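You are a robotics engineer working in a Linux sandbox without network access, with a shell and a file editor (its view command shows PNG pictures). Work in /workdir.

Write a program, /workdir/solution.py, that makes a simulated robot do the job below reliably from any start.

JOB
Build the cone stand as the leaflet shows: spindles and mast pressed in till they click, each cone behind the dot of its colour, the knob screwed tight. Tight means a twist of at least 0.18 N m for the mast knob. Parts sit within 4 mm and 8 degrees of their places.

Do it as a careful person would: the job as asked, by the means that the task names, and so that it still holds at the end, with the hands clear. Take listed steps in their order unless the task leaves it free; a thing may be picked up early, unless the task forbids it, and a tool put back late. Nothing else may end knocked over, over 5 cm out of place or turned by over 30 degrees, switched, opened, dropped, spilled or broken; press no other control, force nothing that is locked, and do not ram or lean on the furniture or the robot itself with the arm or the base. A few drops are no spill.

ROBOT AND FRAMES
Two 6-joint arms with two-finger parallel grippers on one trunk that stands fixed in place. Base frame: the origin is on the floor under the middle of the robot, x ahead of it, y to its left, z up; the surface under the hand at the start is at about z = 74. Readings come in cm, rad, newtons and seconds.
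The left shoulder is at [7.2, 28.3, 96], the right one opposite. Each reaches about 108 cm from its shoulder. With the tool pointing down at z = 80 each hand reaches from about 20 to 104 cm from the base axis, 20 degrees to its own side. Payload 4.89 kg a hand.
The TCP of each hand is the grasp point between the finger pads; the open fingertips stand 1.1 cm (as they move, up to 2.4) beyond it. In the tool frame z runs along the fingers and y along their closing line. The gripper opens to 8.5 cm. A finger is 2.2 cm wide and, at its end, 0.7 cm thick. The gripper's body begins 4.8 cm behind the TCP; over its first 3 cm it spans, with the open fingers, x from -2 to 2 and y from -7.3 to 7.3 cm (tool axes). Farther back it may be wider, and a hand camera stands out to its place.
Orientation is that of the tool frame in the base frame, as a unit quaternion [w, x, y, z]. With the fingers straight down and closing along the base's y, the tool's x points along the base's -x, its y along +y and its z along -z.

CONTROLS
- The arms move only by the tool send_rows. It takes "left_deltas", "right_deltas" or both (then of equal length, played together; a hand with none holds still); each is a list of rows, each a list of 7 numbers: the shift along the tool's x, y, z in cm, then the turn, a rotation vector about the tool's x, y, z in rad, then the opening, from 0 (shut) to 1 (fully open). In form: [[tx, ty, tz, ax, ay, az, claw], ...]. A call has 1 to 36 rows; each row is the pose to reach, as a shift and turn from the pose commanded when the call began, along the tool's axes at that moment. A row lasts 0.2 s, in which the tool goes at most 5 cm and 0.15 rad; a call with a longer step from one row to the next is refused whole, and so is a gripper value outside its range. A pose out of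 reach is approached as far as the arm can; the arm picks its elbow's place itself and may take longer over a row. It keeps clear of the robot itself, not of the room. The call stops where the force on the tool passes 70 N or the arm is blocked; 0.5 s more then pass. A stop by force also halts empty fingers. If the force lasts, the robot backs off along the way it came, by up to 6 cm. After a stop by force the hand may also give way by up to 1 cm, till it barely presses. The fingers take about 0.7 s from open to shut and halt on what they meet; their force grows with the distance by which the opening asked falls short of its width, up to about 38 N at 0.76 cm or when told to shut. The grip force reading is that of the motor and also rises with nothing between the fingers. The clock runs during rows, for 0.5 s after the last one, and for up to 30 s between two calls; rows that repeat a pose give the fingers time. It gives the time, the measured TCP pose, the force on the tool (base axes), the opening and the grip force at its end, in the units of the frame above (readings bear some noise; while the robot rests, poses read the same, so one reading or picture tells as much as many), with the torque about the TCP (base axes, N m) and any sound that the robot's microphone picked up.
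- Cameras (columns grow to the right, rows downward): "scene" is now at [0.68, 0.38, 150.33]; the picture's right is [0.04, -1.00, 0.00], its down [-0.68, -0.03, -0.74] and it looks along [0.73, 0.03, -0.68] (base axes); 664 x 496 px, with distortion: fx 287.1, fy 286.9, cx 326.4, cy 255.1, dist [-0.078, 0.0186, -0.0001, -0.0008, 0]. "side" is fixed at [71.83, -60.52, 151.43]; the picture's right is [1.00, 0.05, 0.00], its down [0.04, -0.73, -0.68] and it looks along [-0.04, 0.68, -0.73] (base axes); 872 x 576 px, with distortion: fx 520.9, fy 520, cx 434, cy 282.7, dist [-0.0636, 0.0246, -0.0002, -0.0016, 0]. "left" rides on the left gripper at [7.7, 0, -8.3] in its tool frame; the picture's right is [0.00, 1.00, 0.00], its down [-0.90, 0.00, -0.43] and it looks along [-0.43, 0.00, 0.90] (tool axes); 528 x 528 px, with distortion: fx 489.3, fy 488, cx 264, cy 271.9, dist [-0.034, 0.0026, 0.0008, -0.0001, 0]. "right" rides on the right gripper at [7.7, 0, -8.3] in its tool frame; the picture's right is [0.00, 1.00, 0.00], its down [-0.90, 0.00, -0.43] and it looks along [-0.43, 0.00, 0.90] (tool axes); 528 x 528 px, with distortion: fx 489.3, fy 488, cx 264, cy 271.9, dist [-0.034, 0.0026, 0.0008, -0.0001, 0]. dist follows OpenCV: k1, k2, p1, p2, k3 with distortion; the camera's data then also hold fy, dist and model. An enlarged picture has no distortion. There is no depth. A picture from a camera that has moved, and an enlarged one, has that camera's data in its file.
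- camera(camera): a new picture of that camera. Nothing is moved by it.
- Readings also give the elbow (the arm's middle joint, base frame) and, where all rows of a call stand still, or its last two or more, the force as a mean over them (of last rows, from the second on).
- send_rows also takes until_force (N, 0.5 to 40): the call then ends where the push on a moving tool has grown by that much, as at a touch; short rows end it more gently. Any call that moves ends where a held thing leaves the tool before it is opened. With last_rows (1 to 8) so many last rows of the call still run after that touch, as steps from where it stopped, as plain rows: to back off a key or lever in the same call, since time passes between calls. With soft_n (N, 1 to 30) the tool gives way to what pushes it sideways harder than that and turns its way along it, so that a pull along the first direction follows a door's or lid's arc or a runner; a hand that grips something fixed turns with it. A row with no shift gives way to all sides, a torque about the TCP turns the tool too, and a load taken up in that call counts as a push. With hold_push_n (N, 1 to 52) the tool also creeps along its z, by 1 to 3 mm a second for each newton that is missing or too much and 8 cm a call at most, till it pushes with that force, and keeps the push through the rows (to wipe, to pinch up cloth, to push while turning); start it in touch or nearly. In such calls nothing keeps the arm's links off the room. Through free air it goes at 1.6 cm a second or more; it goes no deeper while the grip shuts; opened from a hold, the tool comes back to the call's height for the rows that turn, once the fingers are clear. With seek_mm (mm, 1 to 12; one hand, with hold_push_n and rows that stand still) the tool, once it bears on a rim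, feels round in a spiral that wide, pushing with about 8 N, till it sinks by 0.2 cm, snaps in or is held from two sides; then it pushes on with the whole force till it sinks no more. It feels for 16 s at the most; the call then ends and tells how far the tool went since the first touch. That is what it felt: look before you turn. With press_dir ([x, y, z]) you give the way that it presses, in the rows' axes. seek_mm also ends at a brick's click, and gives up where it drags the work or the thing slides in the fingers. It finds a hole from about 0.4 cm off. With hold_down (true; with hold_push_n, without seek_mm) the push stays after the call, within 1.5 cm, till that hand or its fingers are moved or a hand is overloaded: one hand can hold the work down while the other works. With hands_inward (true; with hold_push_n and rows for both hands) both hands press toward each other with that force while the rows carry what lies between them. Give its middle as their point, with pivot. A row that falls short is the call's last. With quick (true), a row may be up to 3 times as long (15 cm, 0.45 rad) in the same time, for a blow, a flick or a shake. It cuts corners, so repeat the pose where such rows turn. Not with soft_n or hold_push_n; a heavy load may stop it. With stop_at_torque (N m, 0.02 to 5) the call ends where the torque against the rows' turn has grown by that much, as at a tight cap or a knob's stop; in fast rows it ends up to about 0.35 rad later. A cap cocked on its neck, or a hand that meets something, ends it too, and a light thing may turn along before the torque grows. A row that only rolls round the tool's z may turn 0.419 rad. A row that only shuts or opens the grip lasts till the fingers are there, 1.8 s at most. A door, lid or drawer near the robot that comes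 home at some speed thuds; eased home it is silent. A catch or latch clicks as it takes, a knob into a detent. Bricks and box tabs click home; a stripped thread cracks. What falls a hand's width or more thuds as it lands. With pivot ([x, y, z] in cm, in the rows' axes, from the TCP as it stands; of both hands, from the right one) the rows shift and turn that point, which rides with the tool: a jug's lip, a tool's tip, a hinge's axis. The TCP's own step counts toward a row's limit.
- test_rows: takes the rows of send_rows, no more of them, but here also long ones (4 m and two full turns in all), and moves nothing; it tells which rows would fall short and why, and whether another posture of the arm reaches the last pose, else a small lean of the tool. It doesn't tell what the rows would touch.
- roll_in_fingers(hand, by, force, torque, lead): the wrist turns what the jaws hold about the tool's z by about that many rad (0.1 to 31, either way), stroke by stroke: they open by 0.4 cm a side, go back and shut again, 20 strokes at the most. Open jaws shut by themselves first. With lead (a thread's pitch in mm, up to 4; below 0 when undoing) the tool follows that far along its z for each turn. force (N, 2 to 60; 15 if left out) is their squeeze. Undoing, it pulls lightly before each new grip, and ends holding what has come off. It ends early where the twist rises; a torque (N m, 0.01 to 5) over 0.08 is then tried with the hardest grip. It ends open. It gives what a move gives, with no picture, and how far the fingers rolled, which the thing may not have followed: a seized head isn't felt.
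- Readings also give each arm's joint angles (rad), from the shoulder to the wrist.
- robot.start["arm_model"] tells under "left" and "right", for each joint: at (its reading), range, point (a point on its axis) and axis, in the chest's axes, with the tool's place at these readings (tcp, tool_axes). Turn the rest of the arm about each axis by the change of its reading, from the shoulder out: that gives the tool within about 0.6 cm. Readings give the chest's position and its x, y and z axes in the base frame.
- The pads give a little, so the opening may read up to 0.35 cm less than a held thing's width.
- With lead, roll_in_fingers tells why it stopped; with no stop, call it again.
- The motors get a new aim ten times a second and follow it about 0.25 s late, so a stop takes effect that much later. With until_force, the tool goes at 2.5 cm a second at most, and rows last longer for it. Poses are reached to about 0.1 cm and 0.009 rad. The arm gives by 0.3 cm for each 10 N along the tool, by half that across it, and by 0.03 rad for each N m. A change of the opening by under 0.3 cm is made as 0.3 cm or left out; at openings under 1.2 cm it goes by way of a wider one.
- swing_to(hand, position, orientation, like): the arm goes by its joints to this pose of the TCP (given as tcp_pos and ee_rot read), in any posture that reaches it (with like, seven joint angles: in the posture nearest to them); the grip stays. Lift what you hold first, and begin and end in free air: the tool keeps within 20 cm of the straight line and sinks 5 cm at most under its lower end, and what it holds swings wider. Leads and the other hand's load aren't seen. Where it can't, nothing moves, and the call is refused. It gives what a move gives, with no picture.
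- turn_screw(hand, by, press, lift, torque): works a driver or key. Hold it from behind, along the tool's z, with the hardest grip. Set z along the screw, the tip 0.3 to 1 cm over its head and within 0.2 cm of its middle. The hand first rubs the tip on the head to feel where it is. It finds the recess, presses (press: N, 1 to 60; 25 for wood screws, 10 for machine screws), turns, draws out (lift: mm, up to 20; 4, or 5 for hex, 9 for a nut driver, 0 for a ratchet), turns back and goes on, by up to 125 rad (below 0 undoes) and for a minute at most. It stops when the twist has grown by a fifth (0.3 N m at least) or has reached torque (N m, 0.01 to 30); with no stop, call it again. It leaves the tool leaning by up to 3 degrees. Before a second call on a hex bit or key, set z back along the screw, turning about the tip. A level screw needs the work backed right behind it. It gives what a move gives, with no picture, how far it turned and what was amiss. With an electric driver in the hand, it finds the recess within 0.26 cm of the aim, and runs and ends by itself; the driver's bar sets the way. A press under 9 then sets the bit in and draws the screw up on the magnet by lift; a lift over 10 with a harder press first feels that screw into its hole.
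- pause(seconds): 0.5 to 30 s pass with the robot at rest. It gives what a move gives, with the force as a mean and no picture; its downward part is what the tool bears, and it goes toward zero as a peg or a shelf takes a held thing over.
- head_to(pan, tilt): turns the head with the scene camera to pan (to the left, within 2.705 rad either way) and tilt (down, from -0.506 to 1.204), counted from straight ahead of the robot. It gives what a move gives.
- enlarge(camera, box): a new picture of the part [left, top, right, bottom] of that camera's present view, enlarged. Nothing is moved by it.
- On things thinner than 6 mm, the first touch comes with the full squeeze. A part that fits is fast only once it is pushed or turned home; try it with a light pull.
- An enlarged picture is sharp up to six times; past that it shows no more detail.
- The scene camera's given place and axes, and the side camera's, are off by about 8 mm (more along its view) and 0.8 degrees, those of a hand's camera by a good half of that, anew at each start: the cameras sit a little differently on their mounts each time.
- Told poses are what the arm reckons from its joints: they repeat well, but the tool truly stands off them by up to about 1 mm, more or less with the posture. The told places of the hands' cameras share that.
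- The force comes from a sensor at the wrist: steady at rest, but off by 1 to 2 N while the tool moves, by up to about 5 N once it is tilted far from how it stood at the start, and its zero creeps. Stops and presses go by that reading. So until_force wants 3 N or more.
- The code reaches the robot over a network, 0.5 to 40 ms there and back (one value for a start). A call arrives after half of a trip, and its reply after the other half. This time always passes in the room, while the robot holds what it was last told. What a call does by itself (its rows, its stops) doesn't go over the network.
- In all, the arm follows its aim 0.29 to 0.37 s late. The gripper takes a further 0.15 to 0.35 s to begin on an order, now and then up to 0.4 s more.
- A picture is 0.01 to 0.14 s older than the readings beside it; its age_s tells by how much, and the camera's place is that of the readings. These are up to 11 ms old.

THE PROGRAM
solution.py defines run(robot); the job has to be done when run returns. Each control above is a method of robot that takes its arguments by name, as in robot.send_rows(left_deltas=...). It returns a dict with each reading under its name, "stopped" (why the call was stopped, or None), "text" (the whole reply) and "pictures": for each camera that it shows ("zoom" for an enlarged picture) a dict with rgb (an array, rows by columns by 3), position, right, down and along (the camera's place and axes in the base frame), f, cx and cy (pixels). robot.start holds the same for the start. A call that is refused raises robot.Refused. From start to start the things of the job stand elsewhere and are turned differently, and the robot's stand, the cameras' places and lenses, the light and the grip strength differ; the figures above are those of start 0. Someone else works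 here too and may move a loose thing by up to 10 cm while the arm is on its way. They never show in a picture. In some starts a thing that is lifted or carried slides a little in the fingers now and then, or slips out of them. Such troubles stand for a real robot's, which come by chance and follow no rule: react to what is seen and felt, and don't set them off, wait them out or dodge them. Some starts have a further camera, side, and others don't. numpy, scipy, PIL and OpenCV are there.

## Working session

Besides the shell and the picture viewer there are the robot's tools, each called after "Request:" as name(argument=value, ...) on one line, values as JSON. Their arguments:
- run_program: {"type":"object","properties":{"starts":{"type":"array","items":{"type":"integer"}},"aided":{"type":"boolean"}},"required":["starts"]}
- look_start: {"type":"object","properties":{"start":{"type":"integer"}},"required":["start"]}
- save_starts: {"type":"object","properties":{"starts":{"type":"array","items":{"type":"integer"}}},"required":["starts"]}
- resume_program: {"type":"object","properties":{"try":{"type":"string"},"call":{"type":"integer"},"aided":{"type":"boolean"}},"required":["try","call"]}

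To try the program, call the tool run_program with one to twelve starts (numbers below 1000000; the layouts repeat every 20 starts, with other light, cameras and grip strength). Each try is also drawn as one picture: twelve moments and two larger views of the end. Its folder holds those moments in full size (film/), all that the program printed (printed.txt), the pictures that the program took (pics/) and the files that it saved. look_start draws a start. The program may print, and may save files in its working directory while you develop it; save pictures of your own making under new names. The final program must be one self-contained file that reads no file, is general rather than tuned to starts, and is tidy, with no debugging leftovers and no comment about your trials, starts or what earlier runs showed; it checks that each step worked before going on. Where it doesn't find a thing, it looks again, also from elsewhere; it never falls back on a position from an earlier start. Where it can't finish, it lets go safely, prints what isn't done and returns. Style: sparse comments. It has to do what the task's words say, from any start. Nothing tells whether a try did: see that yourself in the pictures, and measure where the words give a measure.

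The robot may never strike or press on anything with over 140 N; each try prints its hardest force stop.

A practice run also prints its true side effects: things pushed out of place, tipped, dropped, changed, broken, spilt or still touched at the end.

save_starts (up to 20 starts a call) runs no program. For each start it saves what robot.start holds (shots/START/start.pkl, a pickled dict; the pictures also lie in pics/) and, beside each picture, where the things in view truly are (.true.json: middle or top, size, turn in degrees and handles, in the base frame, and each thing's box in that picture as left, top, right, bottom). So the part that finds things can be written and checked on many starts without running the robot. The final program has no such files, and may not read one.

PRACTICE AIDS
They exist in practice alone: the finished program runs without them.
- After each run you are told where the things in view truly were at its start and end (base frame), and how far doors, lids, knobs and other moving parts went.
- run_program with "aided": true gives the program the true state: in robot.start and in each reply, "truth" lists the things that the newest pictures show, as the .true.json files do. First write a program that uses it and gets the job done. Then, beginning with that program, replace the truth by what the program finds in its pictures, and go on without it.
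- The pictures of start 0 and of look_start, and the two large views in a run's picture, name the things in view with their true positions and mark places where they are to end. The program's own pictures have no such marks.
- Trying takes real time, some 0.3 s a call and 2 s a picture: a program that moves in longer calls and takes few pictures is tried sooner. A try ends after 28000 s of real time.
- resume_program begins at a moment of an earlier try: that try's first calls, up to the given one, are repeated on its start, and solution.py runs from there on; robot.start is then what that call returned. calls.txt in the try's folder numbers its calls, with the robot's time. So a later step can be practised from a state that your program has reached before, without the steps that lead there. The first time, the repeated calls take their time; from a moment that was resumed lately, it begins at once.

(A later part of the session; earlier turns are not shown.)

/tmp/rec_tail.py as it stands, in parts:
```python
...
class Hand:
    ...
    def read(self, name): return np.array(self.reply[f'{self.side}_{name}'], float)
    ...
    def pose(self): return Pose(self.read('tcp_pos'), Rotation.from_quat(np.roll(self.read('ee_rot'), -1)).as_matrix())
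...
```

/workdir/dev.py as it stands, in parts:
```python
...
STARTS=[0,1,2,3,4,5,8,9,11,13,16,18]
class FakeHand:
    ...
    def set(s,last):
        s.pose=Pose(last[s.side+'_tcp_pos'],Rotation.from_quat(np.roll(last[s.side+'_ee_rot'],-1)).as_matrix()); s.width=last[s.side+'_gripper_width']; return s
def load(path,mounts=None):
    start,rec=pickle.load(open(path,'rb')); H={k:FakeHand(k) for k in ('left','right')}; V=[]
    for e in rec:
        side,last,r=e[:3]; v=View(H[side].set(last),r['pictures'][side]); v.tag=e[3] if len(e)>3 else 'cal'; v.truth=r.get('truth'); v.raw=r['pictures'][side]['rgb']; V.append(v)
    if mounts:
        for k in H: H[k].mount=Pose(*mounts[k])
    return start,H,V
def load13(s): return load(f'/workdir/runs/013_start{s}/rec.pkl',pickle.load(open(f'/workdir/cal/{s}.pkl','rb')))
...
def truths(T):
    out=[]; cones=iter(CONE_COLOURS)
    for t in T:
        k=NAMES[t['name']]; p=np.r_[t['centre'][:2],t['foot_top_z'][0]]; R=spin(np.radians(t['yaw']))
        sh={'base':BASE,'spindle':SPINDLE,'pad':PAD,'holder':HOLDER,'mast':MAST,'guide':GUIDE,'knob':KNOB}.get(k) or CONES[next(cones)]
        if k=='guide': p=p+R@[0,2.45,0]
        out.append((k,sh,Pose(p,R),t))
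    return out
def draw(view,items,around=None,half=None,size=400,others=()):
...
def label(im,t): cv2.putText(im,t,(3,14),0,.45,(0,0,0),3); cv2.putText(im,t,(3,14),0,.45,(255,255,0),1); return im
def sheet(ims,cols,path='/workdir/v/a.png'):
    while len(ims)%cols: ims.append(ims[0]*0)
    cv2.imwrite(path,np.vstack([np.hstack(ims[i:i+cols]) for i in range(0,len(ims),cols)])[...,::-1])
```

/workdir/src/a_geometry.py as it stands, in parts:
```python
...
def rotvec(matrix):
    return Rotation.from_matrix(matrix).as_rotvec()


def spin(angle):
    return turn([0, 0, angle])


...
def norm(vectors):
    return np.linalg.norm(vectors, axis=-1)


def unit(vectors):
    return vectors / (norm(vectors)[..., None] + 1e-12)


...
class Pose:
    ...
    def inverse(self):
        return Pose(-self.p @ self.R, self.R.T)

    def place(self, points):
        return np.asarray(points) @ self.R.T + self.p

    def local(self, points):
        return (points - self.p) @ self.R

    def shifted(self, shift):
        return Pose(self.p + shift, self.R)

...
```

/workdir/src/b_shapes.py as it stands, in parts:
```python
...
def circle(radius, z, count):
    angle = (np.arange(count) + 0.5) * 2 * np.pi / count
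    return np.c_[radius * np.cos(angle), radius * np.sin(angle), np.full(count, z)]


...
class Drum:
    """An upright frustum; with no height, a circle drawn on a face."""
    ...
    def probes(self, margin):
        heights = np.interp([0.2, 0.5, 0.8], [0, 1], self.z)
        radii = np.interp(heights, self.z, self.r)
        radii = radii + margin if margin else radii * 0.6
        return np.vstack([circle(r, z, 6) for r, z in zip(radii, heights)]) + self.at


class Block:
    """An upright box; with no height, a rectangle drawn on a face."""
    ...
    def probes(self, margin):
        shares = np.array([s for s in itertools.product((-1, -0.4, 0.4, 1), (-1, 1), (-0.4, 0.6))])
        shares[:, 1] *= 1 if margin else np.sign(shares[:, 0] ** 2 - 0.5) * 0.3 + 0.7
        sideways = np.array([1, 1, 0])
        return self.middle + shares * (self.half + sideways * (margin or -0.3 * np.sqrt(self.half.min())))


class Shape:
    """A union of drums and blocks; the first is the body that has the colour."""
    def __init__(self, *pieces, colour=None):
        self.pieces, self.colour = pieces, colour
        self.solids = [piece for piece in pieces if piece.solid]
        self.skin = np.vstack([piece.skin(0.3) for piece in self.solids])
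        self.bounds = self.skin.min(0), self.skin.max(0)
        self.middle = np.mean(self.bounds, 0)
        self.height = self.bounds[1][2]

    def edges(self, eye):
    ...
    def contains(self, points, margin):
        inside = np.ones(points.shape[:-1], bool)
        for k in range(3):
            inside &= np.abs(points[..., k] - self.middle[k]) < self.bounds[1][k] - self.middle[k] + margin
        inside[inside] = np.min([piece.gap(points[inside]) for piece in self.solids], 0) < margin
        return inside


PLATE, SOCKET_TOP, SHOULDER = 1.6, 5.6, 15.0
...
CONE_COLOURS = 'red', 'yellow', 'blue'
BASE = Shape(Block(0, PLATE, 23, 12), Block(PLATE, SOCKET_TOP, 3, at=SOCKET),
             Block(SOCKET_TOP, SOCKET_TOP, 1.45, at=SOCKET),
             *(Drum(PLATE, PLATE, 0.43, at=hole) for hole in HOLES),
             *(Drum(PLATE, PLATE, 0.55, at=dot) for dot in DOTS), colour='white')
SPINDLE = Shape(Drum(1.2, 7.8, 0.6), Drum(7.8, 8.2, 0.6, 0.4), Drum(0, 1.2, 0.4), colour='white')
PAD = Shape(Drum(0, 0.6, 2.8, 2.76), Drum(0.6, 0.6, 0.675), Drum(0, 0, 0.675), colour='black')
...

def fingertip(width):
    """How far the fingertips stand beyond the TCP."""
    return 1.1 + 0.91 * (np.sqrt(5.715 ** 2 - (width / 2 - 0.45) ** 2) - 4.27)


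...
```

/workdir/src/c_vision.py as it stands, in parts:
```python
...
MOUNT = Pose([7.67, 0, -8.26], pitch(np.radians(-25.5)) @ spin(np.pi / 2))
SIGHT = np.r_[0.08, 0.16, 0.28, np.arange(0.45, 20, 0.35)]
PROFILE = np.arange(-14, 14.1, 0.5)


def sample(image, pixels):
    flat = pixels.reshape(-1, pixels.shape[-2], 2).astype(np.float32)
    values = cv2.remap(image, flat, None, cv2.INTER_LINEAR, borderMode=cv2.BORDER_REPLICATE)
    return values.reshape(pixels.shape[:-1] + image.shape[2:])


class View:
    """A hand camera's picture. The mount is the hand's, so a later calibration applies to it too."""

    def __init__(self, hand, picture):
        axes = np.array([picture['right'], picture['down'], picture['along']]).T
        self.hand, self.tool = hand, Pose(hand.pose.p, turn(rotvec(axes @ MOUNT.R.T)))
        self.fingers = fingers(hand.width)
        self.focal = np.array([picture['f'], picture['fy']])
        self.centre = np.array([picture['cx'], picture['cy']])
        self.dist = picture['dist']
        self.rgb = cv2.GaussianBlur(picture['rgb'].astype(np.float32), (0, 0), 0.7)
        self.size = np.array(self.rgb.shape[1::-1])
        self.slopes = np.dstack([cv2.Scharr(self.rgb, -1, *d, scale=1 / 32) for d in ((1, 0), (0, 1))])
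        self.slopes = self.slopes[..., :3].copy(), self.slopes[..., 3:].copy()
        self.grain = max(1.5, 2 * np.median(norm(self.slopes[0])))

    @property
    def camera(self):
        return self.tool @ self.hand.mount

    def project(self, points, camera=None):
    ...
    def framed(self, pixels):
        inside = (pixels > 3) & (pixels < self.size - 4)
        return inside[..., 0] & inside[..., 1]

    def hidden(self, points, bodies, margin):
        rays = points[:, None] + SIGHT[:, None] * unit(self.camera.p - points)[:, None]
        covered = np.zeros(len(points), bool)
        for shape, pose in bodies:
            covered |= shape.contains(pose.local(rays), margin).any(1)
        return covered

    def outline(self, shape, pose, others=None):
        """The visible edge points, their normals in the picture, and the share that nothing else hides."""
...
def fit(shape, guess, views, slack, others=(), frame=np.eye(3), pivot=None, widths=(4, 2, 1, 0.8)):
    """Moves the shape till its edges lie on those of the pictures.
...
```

```bash
cd /workdir && python3 - <<'EOF'
p='src/b_shapes.py'; s=open(p).read()
a=s.index("SPINDLE = Shape"); b=s.index("def fingertip")
s=s[:a]+'''SPINDLE = Shape(Drum(1.2, 7.75, 0.6, rims=(0,)), Drum(7.75, 8.2, 0.6, 0.42, rims=(1,)),
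                Drum(0, 1.2, 0.4, rims=(0,)), colour='white')
PAD = Shape(Drum(0, 0.6, 2.8, 2.77), Drum(0.6, 0.6, 0.66), Drum(0, 0, 0.66), colour='black')
HOLDER = Shape(Drum(0, 2.8, 1.55, 1.28, rims=(0,)), Drum(2.8, 3.1, 1.28, 1.15, rims=(1,)),
               Drum(3.1, 3.1, 0.655), Drum(0, 0, 0.655), colour='grey')
CONES = {colour: Shape(Drum(0.35, 7.55, 2.6, 2.2, rims=(0,)), Drum(7.55, 7.85, 2.2, 2.05, rims=(1,)),
                       Drum(0, 0.35, 2.68, rims=(0,)), Drum(7.85, 8.5, 1.25, rims=(1,)), Drum(8.5, 8.5, 0.82),
                       colour=colour) for colour in CONE_COLOURS}
MAST = Shape(Block(0, SHOULDER, 1.38), Block(SHOULDER, 17.05, 0.98), Drum(17.05, 17.9, 0.28, rims=()),
             Drum(17.9, 18.1, 0.28, 0.21, rims=(1,)))
GUIDE = Shape(Block(0, 1.1, 18, 1.6, at=(0, -5.25)), Block(0, 1.1, 1.58, 3.3, at=(0, -2.8)), Block(0, 2.2, 2.36),
              Block(2.2, 2.2, 1.06), Block(0, 0, 1.06), colour='teal')
KNOB = Shape(Drum(0.45, 1.6, 1.39, 1.37), Drum(0, 0.45, 0.83, rims=(0,)), Drum(1.6, 1.6, 0.335),
             Drum(0, 0, 0.335), colour='black')


'''+s[b:]
open(p,'w').write(s)
EOF
cat > t_hand.py <<'EOF'
from dev import *
start,H,V=load('runs/005_start7/rec.pkl',pickle.load(open('cal/7.pkl','rb')))
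T=truths(start['truth']); ims=[]; done=set(); base=T[0][2]
for i,v in enumerate(V):
    if 'above' in v.tag:
        k,sh,po,t=min((x for x in T if x[0]!='base'),key=lambda x:norm((x[2].p-v.tool.p)[:2]))
        s=fit(sh,po,[v,V[i+1]],[.3,.3,.5,.001,.001,.03])
        held=V[i+1].tool.inverse()@s.pose; held.p[1]=0
        w=V[i+3]; g=w.tool@held
        f=fit(sh,g,[w],[.3,.1,.3,.01,.05,.02],frame=w.tool.R,pivot=w.tool.p+w.tool.axis*1.2)
        h2=w.tool.inverse()@f.pose
        b=fit(BASE,base,[w],[.3,.3,.03,.001,.001,.02],others=[(sh,f.pose)])
        print(i,k,s.pose.p-po.p,round(s.match,2),'held',held.p,'refit',h2.p-held.p,np.degrees(rotvec(h2.R@held.R.T)).round(1),round(f.match,2),round(f.seen,2),'base',b.pose.p-base.p,round(b.match,2),round(b.seen,2))
        if k not in done:
            done.add(k); ims.append(label(draw(w,[(sh,f.pose),(BASE,b.pose)],size=480),k))
sheet(ims,4)
EOF
python3 t_hand.py
```

```text
0 spindle [0.026 0.061 0.025] 0.52 held [-0.112  0.     8.055] refit [-0.037  0.     0.043] [-0.2 -0.   0. ] 0.58 0.64 base [ 0.047 -0.003  0.023] 0.62 0.5
6 spindle [ 0.048 -0.035  0.005] 0.55 held [-0.07   0.     8.085] refit [-0.031 -0.032  0.036] [0.1 0.1 0. ] 0.55 0.65 base [ 0.053 -0.026  0.03 ] 0.67 0.48
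12 spindle [0.037 0.019 0.013] 0.51 held [0.017 0.    8.147] refit [-0.034 -0.02   0.024] [ 0.  -0.1 -0. ] 0.53 0.66 base [ 0.021 -0.02   0.003] 0.51 0.46
18 pad [-0.077 -0.047  0.082] 0.59 held [0.077 0.    1.668] refit [-0.175 -0.042  0.247] [ 0.   0.3 -0. ] 0.12 0.7 base [ 0.002 -0.042  0.014] 0.53 0.45
24 pad [-0.058 -0.001  0.056] 0.62 held [0.087 0.    1.714] refit [-0.104 -0.106  0.141] [-0.   0.5 -0. ] 0.13 0.71 base [0.012 0.023 0.032] 0.55 0.51
30 pad [-0.069  0.029  0.077] 0.58 held [0.097 0.    1.642] refit [-0.154  0.073  0.21 ] [0.1 0.3 0. ] 0.11 0.7 base [ 0.022  0.01  -0.003] 0.64 0.5
36 holder [-0.048 -0.013  0.099] 0.67 held [0.014 0.    2.842] refit [-0.012 -0.017  0.008] [-0.2  0.1 -0. ] 0.76 0.88 base [ 0.034 -0.007  0.005] 0.51 0.59
42 holder [ 0.006 -0.001  0.078] 0.74 held [-0.057  0.     2.872] refit [ 0.02  -0.005 -0.005] [0.  0.1 0. ] 0.79 0.82 base [0.029 0.019 0.02 ] 0.57 0.55
48 holder [-0.045 -0.     0.085] 0.69 held [0.056 0.    2.795] refit [-0.001 -0.012 -0.009] [ 0.4  0.1 -0. ] 0.74 0.85 base [0.01  0.012 0.008] 0.48 0.54
54 cone [0.002 0.007 0.146] 0.59 held [0.045 0.    8.064] refit [ 0.022  0.054 -0.087] [-0.2  0.1  0. ] 0.53 0.99 base [ 0.095 -0.034  0.036] 0.56 0.43
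60 cone [0.082 0.05  0.153] 0.6 held [0.097 0.    7.977] refit [0.011 0.047 0.002] [-0.1  0.   0. ] 0.55 0.95 base [ 0.084 -0.026  0.002] 0.43 0.61
66 cone [0.    0.057 0.153] 0.62 held [-0.011  0.     8.057] refit [0.017 0.035 0.021] [-0.1  0.1  0. ] 0.51 1.0 base [ 0.117 -0.001  0.006] 0.52 0.54
72 mast [-0.001  0.032  0.141] 0.53 held [ 0.082  0.    14.998] refit [-0.042  0.083 -0.087] [-0.2 -0.4  0.5] 0.65 0.45 base [0.036 0.027 0.038] 0.34 0.78
78 guide [-0.037 -0.031  0.049] 0.5 held [0.014 0.    2.741] refit [0.014 0.034 0.003] [-0.1  1.1  0.1] 0.51 0.68 base [0.052 0.037 0.03 ] 0.38 0.55
84 knob [-0.014  0.054  0.042] 0.53 held [0.063 0.    2.607] refit [-0.215 -0.009  0.285] [-0.1  1.5  0. ] 0.59 0.72 base [0.05  0.022 0.043] 0.27 0.83
```

View /workdir/v/a.png

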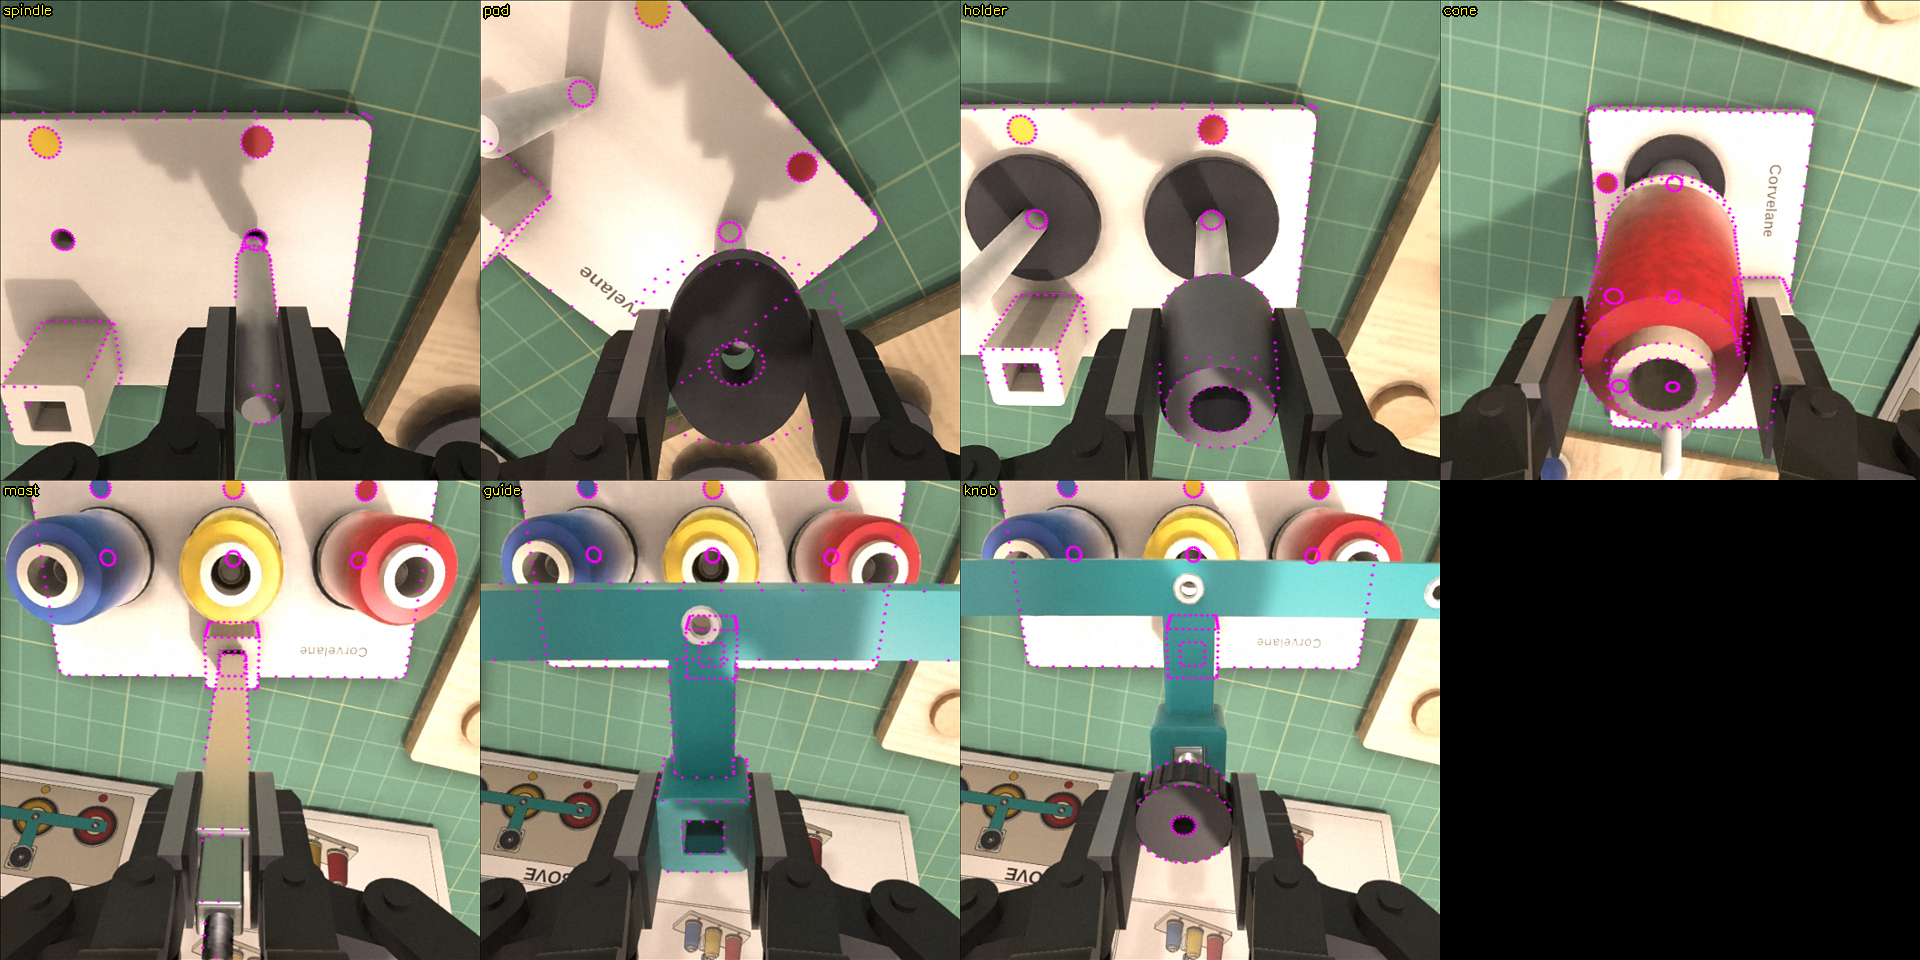

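```bash
cd /workdir && cat > t_col.py <<'EOF'
from dev import *
S={}; mats=[]
def lab(rgb):
    l=np.log(rgb+12); return np.stack([l[...,0]-l[...,1],l[...,2]-l[...,1],l.mean(-1)],-1)
for s in STARTS:
    start,H,V=load13(s); T=truths(start['truth'])
    for h in H.values():
        m=[]
        for v in V:
            if v.hand is not h: continue
            c=lab(v.rgb); g=(c[...,0]<-.1)&(c[...,1]<.15)&(c[...,1]>-.5); mat=np.median(c[g],0); m.append(np.r_[mat,g.mean()]); c=c-mat
            def add(k,pts,bodies):
                ok=v.framed(v.project(pts))&~v.hidden(pts,[(v.fingers,v.tool)]+bodies,.3)
                if ok.any(): S.setdefault(k,[]).append(sample(c.astype(np.float32),v.project(pts[ok])))
            for k,sh,po,t in T:
                if t['tilt']: continue
                oth=[(a,b) for _,a,b,_ in T if b is not po]
                name=sh.colour if k=='cone' else k
                top={'base':np.array([[u,w,1.6] for u in(-10,-4,4,10) for w in(-4,1)]),'spindle':circle(.1,8.2,3),'pad':circle(1.7,.6,8),'holder':circle(.9,3.1,8),'cone':circle(1.7,7.8,8),'mast':circle(.3,8,3),'guide':np.array([[u,-5.25,1.1] for u in(-6,-4,-2,2,4,6)]),'knob':circle(.85,1.6,6)}[k]
                add(name+' top',po.place(top),oth)
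                if k in('spindle','holder','cone','knob'): add(name+' core',po.place(sh.pieces[0].probes(0)),oth)
                if k=='pad': add('wood',po.place([[-4.5,4,-.8],[-4.5,-4,-.8]]),oth)
                if k=='base':
                    for col,d in zip(CONE_COLOURS,DOTS): add('dot '+col,po.place([[*d,1.6]]),oth)
                    add('mat',po.place([[u,-9.,0] for u in range(-8,9,2)]),oth)
        m=np.array(m); print(s,h.side,m.mean(0).round(2),m.std(0).round(2),m[:,3].min().round(2))
for k,x in S.items():
    x=np.vstack(x); print('%-13s'%k,*[np.percentile(x[:,j],[2,15,50,85,98]).round(2) for j in range(3)])
EOF
python3 t_col.py
```

```text
0 left [-0.26 -0.17  4.78  0.59] [0.   0.   0.04 0.09] 0.47
0 right [-0.34 -0.12  4.84  0.55] [0.01 0.   0.04 0.07] 0.46
1 left [-0.25 -0.15  4.8   0.55] [0.   0.   0.05 0.07] 0.45
1 right [-0.29 -0.13  4.84  0.52] [0.   0.   0.05 0.06] 0.37
2 left [-0.3  -0.05  4.66  0.57] [0.01 0.   0.05 0.07] 0.45
2 right [-0.33 -0.11  4.71  0.56] [0.   0.   0.04 0.06] 0.46
3 left [-0.27 -0.2   4.79  0.6 ] [0.   0.   0.05 0.07] 0.5
3 right [-0.23 -0.21  4.61  0.53] [0.   0.   0.05 0.06] 0.42
4 left [-0.31 -0.09  4.83  0.56] [0.   0.   0.11 0.07] 0.47
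4 right [-0.34 -0.09  4.81  0.53] [0.   0.   0.07 0.05] 0.45
5 left [-0.24 -0.16  4.76  0.56] [0.01 0.   0.1  0.1 ] 0.43
5 right [-0.28 -0.13  4.72  0.58] [0.   0.   0.05 0.07] 0.5
8 left [-0.29 -0.15  4.9   0.53] [0.   0.   0.07 0.05] 0.46
8 right [-0.32 -0.15  4.91  0.5 ] [0.   0.   0.08 0.07] 0.35
9 left [-0.3  -0.11  4.78  0.54] [0.   0.   0.04 0.08] 0.44
9 right [-0.39 -0.06  4.73  0.52] [0.   0.   0.03 0.07] 0.35
11 left [-0.22 -0.17  4.84  0.62] [0.   0.   0.05 0.08] 0.5
11 right [-0.24 -0.17  4.74  0.56] [0.   0.   0.05 0.07] 0.47
13 left [-0.24 -0.22  4.71  0.54] [0.   0.   0.06 0.07] 0.45
13 right [-0.37 -0.15  4.87  0.51] [0.   0.   0.06 0.07] 0.34
16 left [-0.26 -0.22  4.79  0.51] [0.   0.   0.07 0.08] 0.42
16 right [-0.27 -0.17  4.75  0.43] [0.   0.   0.04 0.06] 0.29
18 left [-0.26 -0.15  4.76  0.57] [0.   0.   0.04 0.06] 0.47
18 right [-0.25 -0.16  4.75  0.51] [0.   0.   0.04 0.07] 0.34
base top      [0.25 0.29 0.32 0.35 0.36] [0.09 0.09 0.11 0.13 0.16] [0.57 0.63 0.7  0.76 0.84]
dot red       [0.78 0.92 1.12 1.3  1.36] [0.15 0.17 0.19 0.2  0.22] [-0.14 -0.06  0.07  0.24  0.35]
dot yellow    [0.32 0.38 0.43 0.47 0.48] [-0.78 -0.72 -0.6  -0.41 -0.28] [0.26 0.34 0.38 0.5  0.55]
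mat           [-0.03 -0.02 -0.01  0.02  0.08] [-0.03 -0.01  0.    0.01  0.02] [-0.18 -0.04  0.02  0.07  0.14]
pad top       [0.28 0.32 0.33 0.34 0.35] [0.05 0.16 0.18 0.19 0.2 ] [-0.92 -0.51 -0.34 -0.18 -0.03]
wood          [0.13 0.29 0.39 0.42 0.43] [-0.06 -0.05 -0.03  0.02  0.12] [-0.97 -0.19  0.5   0.58  0.64]
holder top    [0.19 0.29 0.31 0.33 0.36] [0.05 0.12 0.19 0.2  0.21] [-0.98 -0.17  0.2   0.33  0.44]
holder core   [0.2  0.26 0.31 0.34 0.38] [0.05 0.1  0.16 0.2  0.22] [-1.37 -0.81 -0.26  0.14  0.36]
spindle top   [0.22 0.25 0.29 0.33 0.34] [0.04 0.08 0.13 0.19 0.21] [-1.08 -0.37  0.69  0.77  0.82]
spindle core  [0.24 0.31 0.33 0.36 0.39] [0.02 0.05 0.08 0.11 0.13] [-1.06 -0.35  0.28  0.45  0.55]
dot blue      [-0.04  0.01  0.05  0.1   0.22] [0.43 0.57 0.61 0.65 0.68] [-0.14 -0.04  0.06  0.15  0.41]
red top       [0.21 0.3  0.86 1.24 1.38] [0.01 0.07 0.16 0.19 0.21] [-1.09 -0.71 -0.18  0.25  0.67]
red core      [0.24 0.34 1.19 1.39 1.48] [-0.03  0.03  0.11  0.17  0.22] [-0.97 -0.82 -0.56 -0.31  0.34]
yellow top    [0.27 0.32 0.44 0.48 0.49] [-0.83 -0.74 -0.41  0.06  0.13] [-1.03 -0.72  0.2   0.45  0.65]
yellow core   [0.27 0.34 0.5  0.55 0.61] [-0.98 -0.93 -0.81  0.03  0.13] [-1.   -0.67 -0.25 -0.    0.27]
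blue top      [-0.05  0.02  0.09  0.29  0.34] [0.03 0.17 0.57 0.63 0.68] [-0.91 -0.22 -0.04  0.34  0.65]
blue core     [-0.18 -0.12  0.01  0.23  0.37] [-0.01  0.35  0.58  0.65  0.68] [-0.93 -0.71 -0.41 -0.15  0.55]
mast top      [0.26 0.31 0.41 0.44 0.45] [-0.11 -0.08 -0.06  0.11  0.15] [-1.18 -0.75  0.15  0.2   0.24]
guide top     [-0.54 -0.46 -0.4  -0.22  0.34] [0.09 0.17 0.18 0.19 0.19] [-0.8  -0.    0.08  0.16  0.29]
knob top      [0.33 0.34 0.35 0.36 0.38] [0.14 0.17 0.18 0.2  0.21] [-0.61 -0.58 -0.43 -0.28 -0.15]
knob core     [0.33 0.34 0.35 0.36 0.4 ] [0.09 0.16 0.18 0.2  0.21] [-0.9  -0.6  -0.44 -0.29 -0.14]
```

```bash
cd /workdir && python3 - <<'EOF'
p='src/c_vision.py'; s=open(p).read()
s=s.replace('''SIGHT = np.r_[0.08, 0.16, 0.28, np.arange(0.45, 20, 0.35)]
''','''SIGHT = np.r_[0.08, 0.16, 0.28, np.arange(0.45, 70, 0.35)]
''')
s=s.replace('''PROFILE = np.arange(-14, 14.1, 0.5)
''','''PROFILE = np.arange(-14, 14.1, 0.5)

# Ranges of log(red / green), log(blue / green) and log(brightness), each less that of the mat.
COLOURS = {'mat': ((-0.17, -0.12, -2), (0.14, 0.1, 0.7)),
           'white': ((0.17, 0.03, -0.3), (0.43, 0.25, 3)),
           'grey': ((0.16, 0.06, -3), (0.43, 0.28, 0.6)),
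           'black': ((0.18, 0.06, -3), (0.43, 0.28, 0.1)),
           'metal': ((0.12, -0.2, -3), (0.55, 0.25, 3)),
           'red': ((0.65, -0.15, -3), (3, 0.4, 3)),
           'yellow': ((0.2, -3, -3), (0.8, -0.25, 3)),
           'blue': ((-0.5, 0.35, -3), (0.25, 3, 3)),
           'teal': ((-3, 0.05, -3), (-0.15, 0.33, 3))}
''')
s=s.replace('''        self.slopes = np.dstack([cv2.Scharr(self.rgb, -1, *d, scale=1 / 32) for d in ((1, 0), (0, 1))])
        self.slopes = self.slopes[..., :3].copy(), self.slopes[..., 3:].copy()
        self.grain = max(1.5, 2 * np.median(norm(self.slopes[0])))
''','''        self.slopes = [cv2.Scharr(self.rgb, -1, *d, scale=1 / 32) for d in ((1, 0), (0, 1))]
        self.grain = max(1.5, 2 * np.median(norm(self.slopes[0])))

    def tones(self):
        logs = np.log(self.rgb + 12)
        return np.dstack([logs[..., 0] - logs[..., 1], logs[..., 2] - logs[..., 1], logs.mean(-1)])

    def mask(self, colour):
        low, high = self.hand.mat_tone + np.array(COLOURS[colour])
        return cv2.inRange(self.tones(), low, high).astype(np.float32) / 255

    def grain_map(self, blur):
        """Each pixel's edge direction, as the cosine and sine of twice its angle, faded where edges are weak."""
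        gx, gy = self.slopes
        xx, yy, xy = (cv2.GaussianBlur((a * b).sum(-1), (0, 0), blur) for a, b in ((gx, gx), (gy, gy), (gx, gy)))
        return np.dstack([xx - yy, 2 * xy]) / (xx + yy + 6 * self.grain ** 2)[..., None].astype(np.float32)
''')
s=s.replace('''        rays = points[:, None] + SIGHT[:, None] * unit(self.camera.p - points)[:, None]
        covered = np.zeros(len(points), bool)
        for shape, pose in bodies:
            covered |= shape.contains(pose.local(rays), margin).any(1)
        return covered
''','''        sight = unit(self.camera.p - points)
        covered = np.zeros(len(points), bool)
        for shape, pose in bodies:
            offset = pose.place(shape.middle) - points
            along = (offset * sight).sum(1)
            near = norm(offset - np.maximum(along, 0)[:, None] * sight) < shape.radius + margin
            if near.any():
                steps = SIGHT[(SIGHT > along[near].min() - shape.radius) & (SIGHT < along[near].max() + shape.radius)]
                rays = pose.local(points[near])[:, None] + steps[:, None] * (sight[near] @ pose.R)[:, None]
                covered[near] |= shape.contains(rays, margin).any(1)
        return covered
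''')
s+='''

def square_grid(half, step):
    ticks = np.arange(-int(half / step), int(half / step) + 1) * step
    return np.stack(np.meshgrid(ticks, ticks, 0), -1).reshape(-1, 3)


def search(shape, view, stances, centre, radius, count=6):
    """The poses that look most like the shape: one of the stances, shifted to within radius of centre."""
    blur = 2.5 if shape is BASE else 1
    colour = cv2.GaussianBlur(view.mask(shape.colour), (0, 0), 1)
    directions = view.grain_map(blur)
    tile = min(radius, 2)
    tiles = square_grid(radius + tile - 0.01, 2 * tile) + centre * [1, 1, 0]
    tiles = tiles[(np.abs(view.project(tiles + stances[0].place(shape.middle)) / view.size - 0.5) < 0.55).all(1)]
    spots = tiles[:, None, None] + square_grid(tile, 0.5)[:, None]
    probes, promising = [shape.pieces[0].probes(margin) for margin in (0, 0.9)], []
    for stance in stances if len(tiles) else ():
        core, halo = (sample(colour, view.project(spots + stance.place(p))).mean(-1) for p in probes)
        rank = np.where(core > 0.5, core - 0.5 * halo, 0).max(1)
        promising += [(r, stance.shifted(t)) for r, t in zip(rank, tiles) if r > 0]
    hits = []
    for _, pose in sorted(promising, key=lambda item: -item[0])[:400]:
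        points, normals, _ = view.outline(shape, pose)
        if len(points) < 20:
            continue
        every = len(points) // 80 + 1
        points, (nx, ny) = points[::every], normals[::every].T
        shifts = square_grid(tile, 1.5 * blur * norm(points.mean(0) - view.camera.p) / view.focal[0])
        points = np.vstack([points, pose.place(probes[0])])
        pixels = view.project(points)
        slopes = np.array([view.project(points + axis) - pixels for axis in np.eye(3)]).reshape(3, -1)
        pixels = pixels + (shifts @ slopes).reshape(len(shifts), -1, 2)
        edges = sample(directions, pixels[:, :len(nx)]).reshape(len(shifts), -1)
        score = edges @ np.c_[nx * nx - ny * ny, 2 * nx * ny].ravel() / len(nx)
        score *= sample(colour, pixels[:, len(nx):]).mean(1)
        hits.append((score.max(), pose.shifted(shifts[score.argmax()])))
    best = []
    for score, pose in sorted(hits, key=lambda item: -item[0]):
        if len(best) < count and sum(norm(pose.place(shape.middle) - b.place(shape.middle)) < 1.5 for b in best) < 2:
            best.append(pose); pose.score = score
    return best
'''
open(p,'w').write(s)
p='src/b_shapes.py'; s=open(p).read()
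s=s.replace('''        self.height = self.bounds[1][2]
''','''        self.radius = norm(self.skin - self.middle).max() + 0.1
        self.height = self.bounds[1][2]
''')
s=s.replace("Drum(17.9, 18.1, 0.28, 0.21, rims=(1,)))","Drum(17.9, 18.1, 0.28, 0.21, rims=(1,)), colour='metal')")
open(p,'w').write(s)
p='dev.py'; s=open(p).read()
s=s.replace('''    if mounts:''','''    for h in H.values():
        c=[v for v in V if v.hand is h][0].tones(); h.mat_tone=np.median(c[(c[...,0]<-.1)&(c[...,1]<.1)],0)
    if mounts:''')
open(p,'w').write(s)
EOF
cat > t_search.py <<'EOF'
from dev import *
kinds=sys.argv[1].split(','); 
def st(z,n,full): return [Pose([0,0,z],spin(a*full/n)) for a in range(n)]
SP={'base':(BASE,st(74,72,2*np.pi)),'spindle':(SPINDLE,st(74.5,1,0)),'pad':(PAD,st(75.7,1,0)),'holder':(HOLDER,st(74.8,1,0)),'red':(CONES['red'],st(74.8,1,0)),'yellow':(CONES['yellow'],st(74.8,1,0)),'blue':(CONES['blue'],st(74.8,1,0)),'mast':(MAST,st(74.8,3,np.pi/2)),'guide':(GUIDE,st(74.8,90,2*np.pi)),'knob':(KNOB,st(74.8,1,0))}
R={k:([],[],[],[]) for k in kinds}
for s in STARTS:
    start,H,V=load13(s); T=truths(start['truth'])
    for k in kinds:
        sh,stances=SP[k]; tr=[(po,t) for _,a,po,t in T if a is sh]
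        for iv,v in enumerate(V):
            if v.tag!='survey': continue
            t0=time.time(); hits=search(sh,v,stances,np.array([70,0,0]),60); R[k][3].append(time.time()-t0); got=set()
            for h in hits:
                f=fit(sh,h,[v],[.5,.5,1,.001,.001,.05 if k in('base','guide') else .2 if k=='mast' else .001])
                col=sample(v.mask(sh.colour),v.project(f.pose.place(sh.pieces[0].probes(0)))).mean()
                d=[norm((f.pose.p-po.p)[:2]) for po,t in tr]; j=int(np.argmin(d))
                e=(round(f.match,2),round(f.seen,2),round(float(col),2),round(float(h.score),2),s,iv,f.pose.p.round(1))
                if d[j]<2:
                    if j not in got and not tr[j][1]['tilt']: R[k][0].append(e)
                    got.add(j)
                elif f.seen>.6: R[k][1].append(e)
            for j,(po,t) in enumerate(tr):
                if j not in got and not t['tilt'] and v.outline(sh,po,[(a,b) for _,a,b,_ in T if b is not po])[2]>.8: R[k][2].append((s,iv))
for k,(tp,fp,miss,ts) in R.items():
    tp=[e for e in tp if e[1]>.6]
    print(k,'n',len(tp),'match',np.percentile([e[0] for e in tp],[0,5,25,50]),'col',np.percentile([e[2] for e in tp],[0,5,50]),'score',np.percentile([e[3] for e in tp],[0,5,50]),'miss',miss,'t %.2f %.2f'%(np.mean(ts),np.max(ts)))
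    print('    fp',*[' '.join(map(str,e))+' |' for e in sorted(fp,key=lambda e:-e[0])[:4]])
EOF
(python3 t_search.py base,spindle,pad,holder,knob > /tmp/a.txt 2>&1 &) ; python3 t_search.py red,yellow,blue,mast,guide; sleep 5; cat /tmp/a.txt
```

```text
red n 32 match [0.5   0.52  0.55  0.585] col [0.78  0.807 0.91 ] score [0.58  0.631 0.72 ] miss [] t 0.10 0.15
    fp 0.33 0.66 0.56 0.15 4 2 [ 72.  -22.3  74.5] | 0.29 0.82 0.67 0.28 18 0 [ 90.8 -57.8  76. ] | 0.29 0.82 0.67 0.24 18 0 [ 90.9 -57.8  75.9] | 0.26 0.81 0.83 0.31 0 0 [ 77.8 -10.2  73.9] |
yellow n 31 match [0.36  0.415 0.53  0.55 ] col [0.35  0.455 0.89 ] score [0.24  0.265 0.65 ] miss [] t 0.14 0.30
    fp 0.3 0.77 0.86 0.27 0 0 [ 87.1 -10.1  74.3] | 0.23 1.0 0.64 0.17 18 0 [ 77.4 -13.2  74.1] | 0.21 0.63 1.0 0.39 5 0 [ 90.6 -58.4  73.9] | 0.2 0.77 1.0 0.35 5 0 [ 86.9 -58.4  73.9] |
blue n 33 match [0.52 0.53 0.57 0.62] col [0.61 0.7  0.84] score [0.5   0.562 0.72 ] miss [] t 0.10 0.20
    fp 0.3 0.68 0.56 0.2 0 10 [ 70.4 -14.3  74.5] | 0.2 1.0 0.49 0.17 13 1 [ 58.8 -13.7  73.7] | 0.19 1.0 0.5 0.06 3 0 [ 64.2 -19.9  74.8] | 0.19 1.0 0.44 0.09 4 0 [ 60.2 -18.   75. ] |
base n 29 match [0.56  0.582 0.64  0.69 ] col [0.75 0.81 0.94] score [0.33  0.342 0.49 ] miss [] t 5.56 7.57
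    fp 0.28 1.0 0.88 0.18 5 0 [ 80.9 -14.3  73.9] | 0.27 0.61 0.38 0.16 0 0 [81.  -1.6 73.2] | 0.26 0.63 0.88 0.35 4 2 [99.2  6.8 73.9] | 0.24 1.0 0.88 0.26 9 10 [92.2 -0.6 74.6] |
spindle n 77 match [0.34 0.41 0.46 0.49] col [0.5   0.756 1.   ] score [0.32  0.418 0.51 ] miss [(4, 9)] t 0.20 0.34
    fp 0.44 0.78 1.0 0.54 3 1 [ 92.1 -27.4  74. ] | 0.4 0.64 1.0 0.5 2 1 [ 95.9 -30.1  74.5] | 0.4 0.64 1.0 0.43 2 1 [ 96.1 -30.1  74.2] | 0.4 0.87 1.0 0.5 8 1 [ 92.  -29.9  74.1] |
pad n 115 match [0.49  0.537 0.6   0.65 ] col [0.77 1.   1.  ] score [0.42 0.69 0.78] miss [] t 0.18 0.28
    fp 0.22 1.0 0.48 0.16 3 0 [ 65.6 -23.7  75.8] | 0.15 0.62 0.23 0.23 2 8 [63.6  0.3 74.6] |
holder n 85 match [0.49 0.53 0.61 0.66] col [0.66 0.91 1.  ] score [0.56 0.63 0.75] miss [] t 0.23 0.39
    fp 0.32 1.0 0.89 0.55 9 1 [ 58.6 -27.4  74.8] | 0.3 1.0 0.97 0.51 5 0 [ 71.3 -42.   73.4] | 0.3 0.69 0.94 0.47 9 8 [97.3  4.8 75.1] | 0.27 1.0 0.89 0.33 11 2 [79.1  2.1 75.5] |
knob n 28 match [0.58  0.59  0.607 0.66 ] col [0.89  0.964 1.   ] score [0.67  0.684 0.765] miss [] t 0.20 0.28
    fp 0.37 1.0 1.0 0.41 5 9 [94.9 13.9 75. ] | 0.37 1.0 1.0 0.33 5 9 [94.9 13.9 75. ] | 0.37 1.0 1.0 0.43 5 10 [94.9 13.1 74.8] | 0.33 1.0 1.0 0.4 0 2 [90.9  0.3 74.8] |Traceback (most recent call last):
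  File "/workdir/t_search.py", line 26, in <module>
    print(k,'n',len(tp),'match',np.percentile([e[0] for e in tp],[0,5,25,50]),'col',np.percentile([e[2] for e in tp],[0,5,50]),'score',np.percentile([e[3] for e in tp],[0,5,50]),'miss',miss,'t %.2f %.2f'%(np.mean(ts),np.max(ts)))
                                ~~~~~~~~~~~~~^^^^^^^^^^^^^^^^^^^^^^^^^^^^^^^^
    return _quantile_unchecked(
        a, q, axis, out, overwrite_input, method, keepdims, weights)
    return _ureduce(a,
                    func=_quantile_ureduce_func,
    ...<5 lines>...
                    overwrite_input=overwrite_input,
                    method=method)
    r = func(a, **kwargs)
    result = _quantile(arr,
                       quantiles=q,
    ...<2 lines>...
                       out=out,
                       weights=wgt)
    slices_having_nans = np.isnan(arr[-1, ...])
                                  ~~~^^^^^^^^^
IndexError: index -1 is out of bounds for axis 0 with size 0
```

```bash
cd /workdir && cat > t_map.py <<'EOF'
from dev import *
ims=[]
for s in (0,5,8,9,16,18):
    start,H,V=load13(s); T=truths(start['truth'])
    X,Y=np.meshgrid(np.arange(125,40,-.25),np.arange(60,-70,-.25),indexing='ij'); P=np.dstack([X,Y,X*0+74])
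    mat=np.zeros(X.shape); white=mat.copy(); seen=mat.copy()
    for v in V:
        uv=v.project(P); ok=v.framed(uv)&~((uv[...,1]>355)&(np.abs(uv[...,0]-264)>120))
        m=cv2.morphologyEx(v.mask('mat'),cv2.MORPH_CLOSE,np.ones((5,5))); m=cv2.morphologyEx(m,cv2.MORPH_OPEN,np.ones((5,5)))
        mat+=ok*(sample(m,uv)>.5); white+=ok*(sample(v.mask('white'),uv)>.5); seen+=ok
    im=np.zeros(X.shape+(3,),np.uint8); im[seen>0]=(150,100,50); im[white>.5*seen]=255; im[mat>0]=(0,120,0); ims.append(label(im,str(s)))
sheet(ims,3)
from PIL import Image
a=Image.open('v/a.png'); c=Image.new('RGB',(1560,680+576)); c.paste(a,(0,0)); c.paste(Image.open('runs/013_start0/pics/000_side.png'),(0,680)); c.paste(Image.open('runs/013_start0/pics/000_scene.png').crop((230,130,430,290)).resize((688,550),Image.LANCZOS),(872,680)); c.save('v/a.png')
EOF
python3 t_map.py
```

```text
(no output)
```

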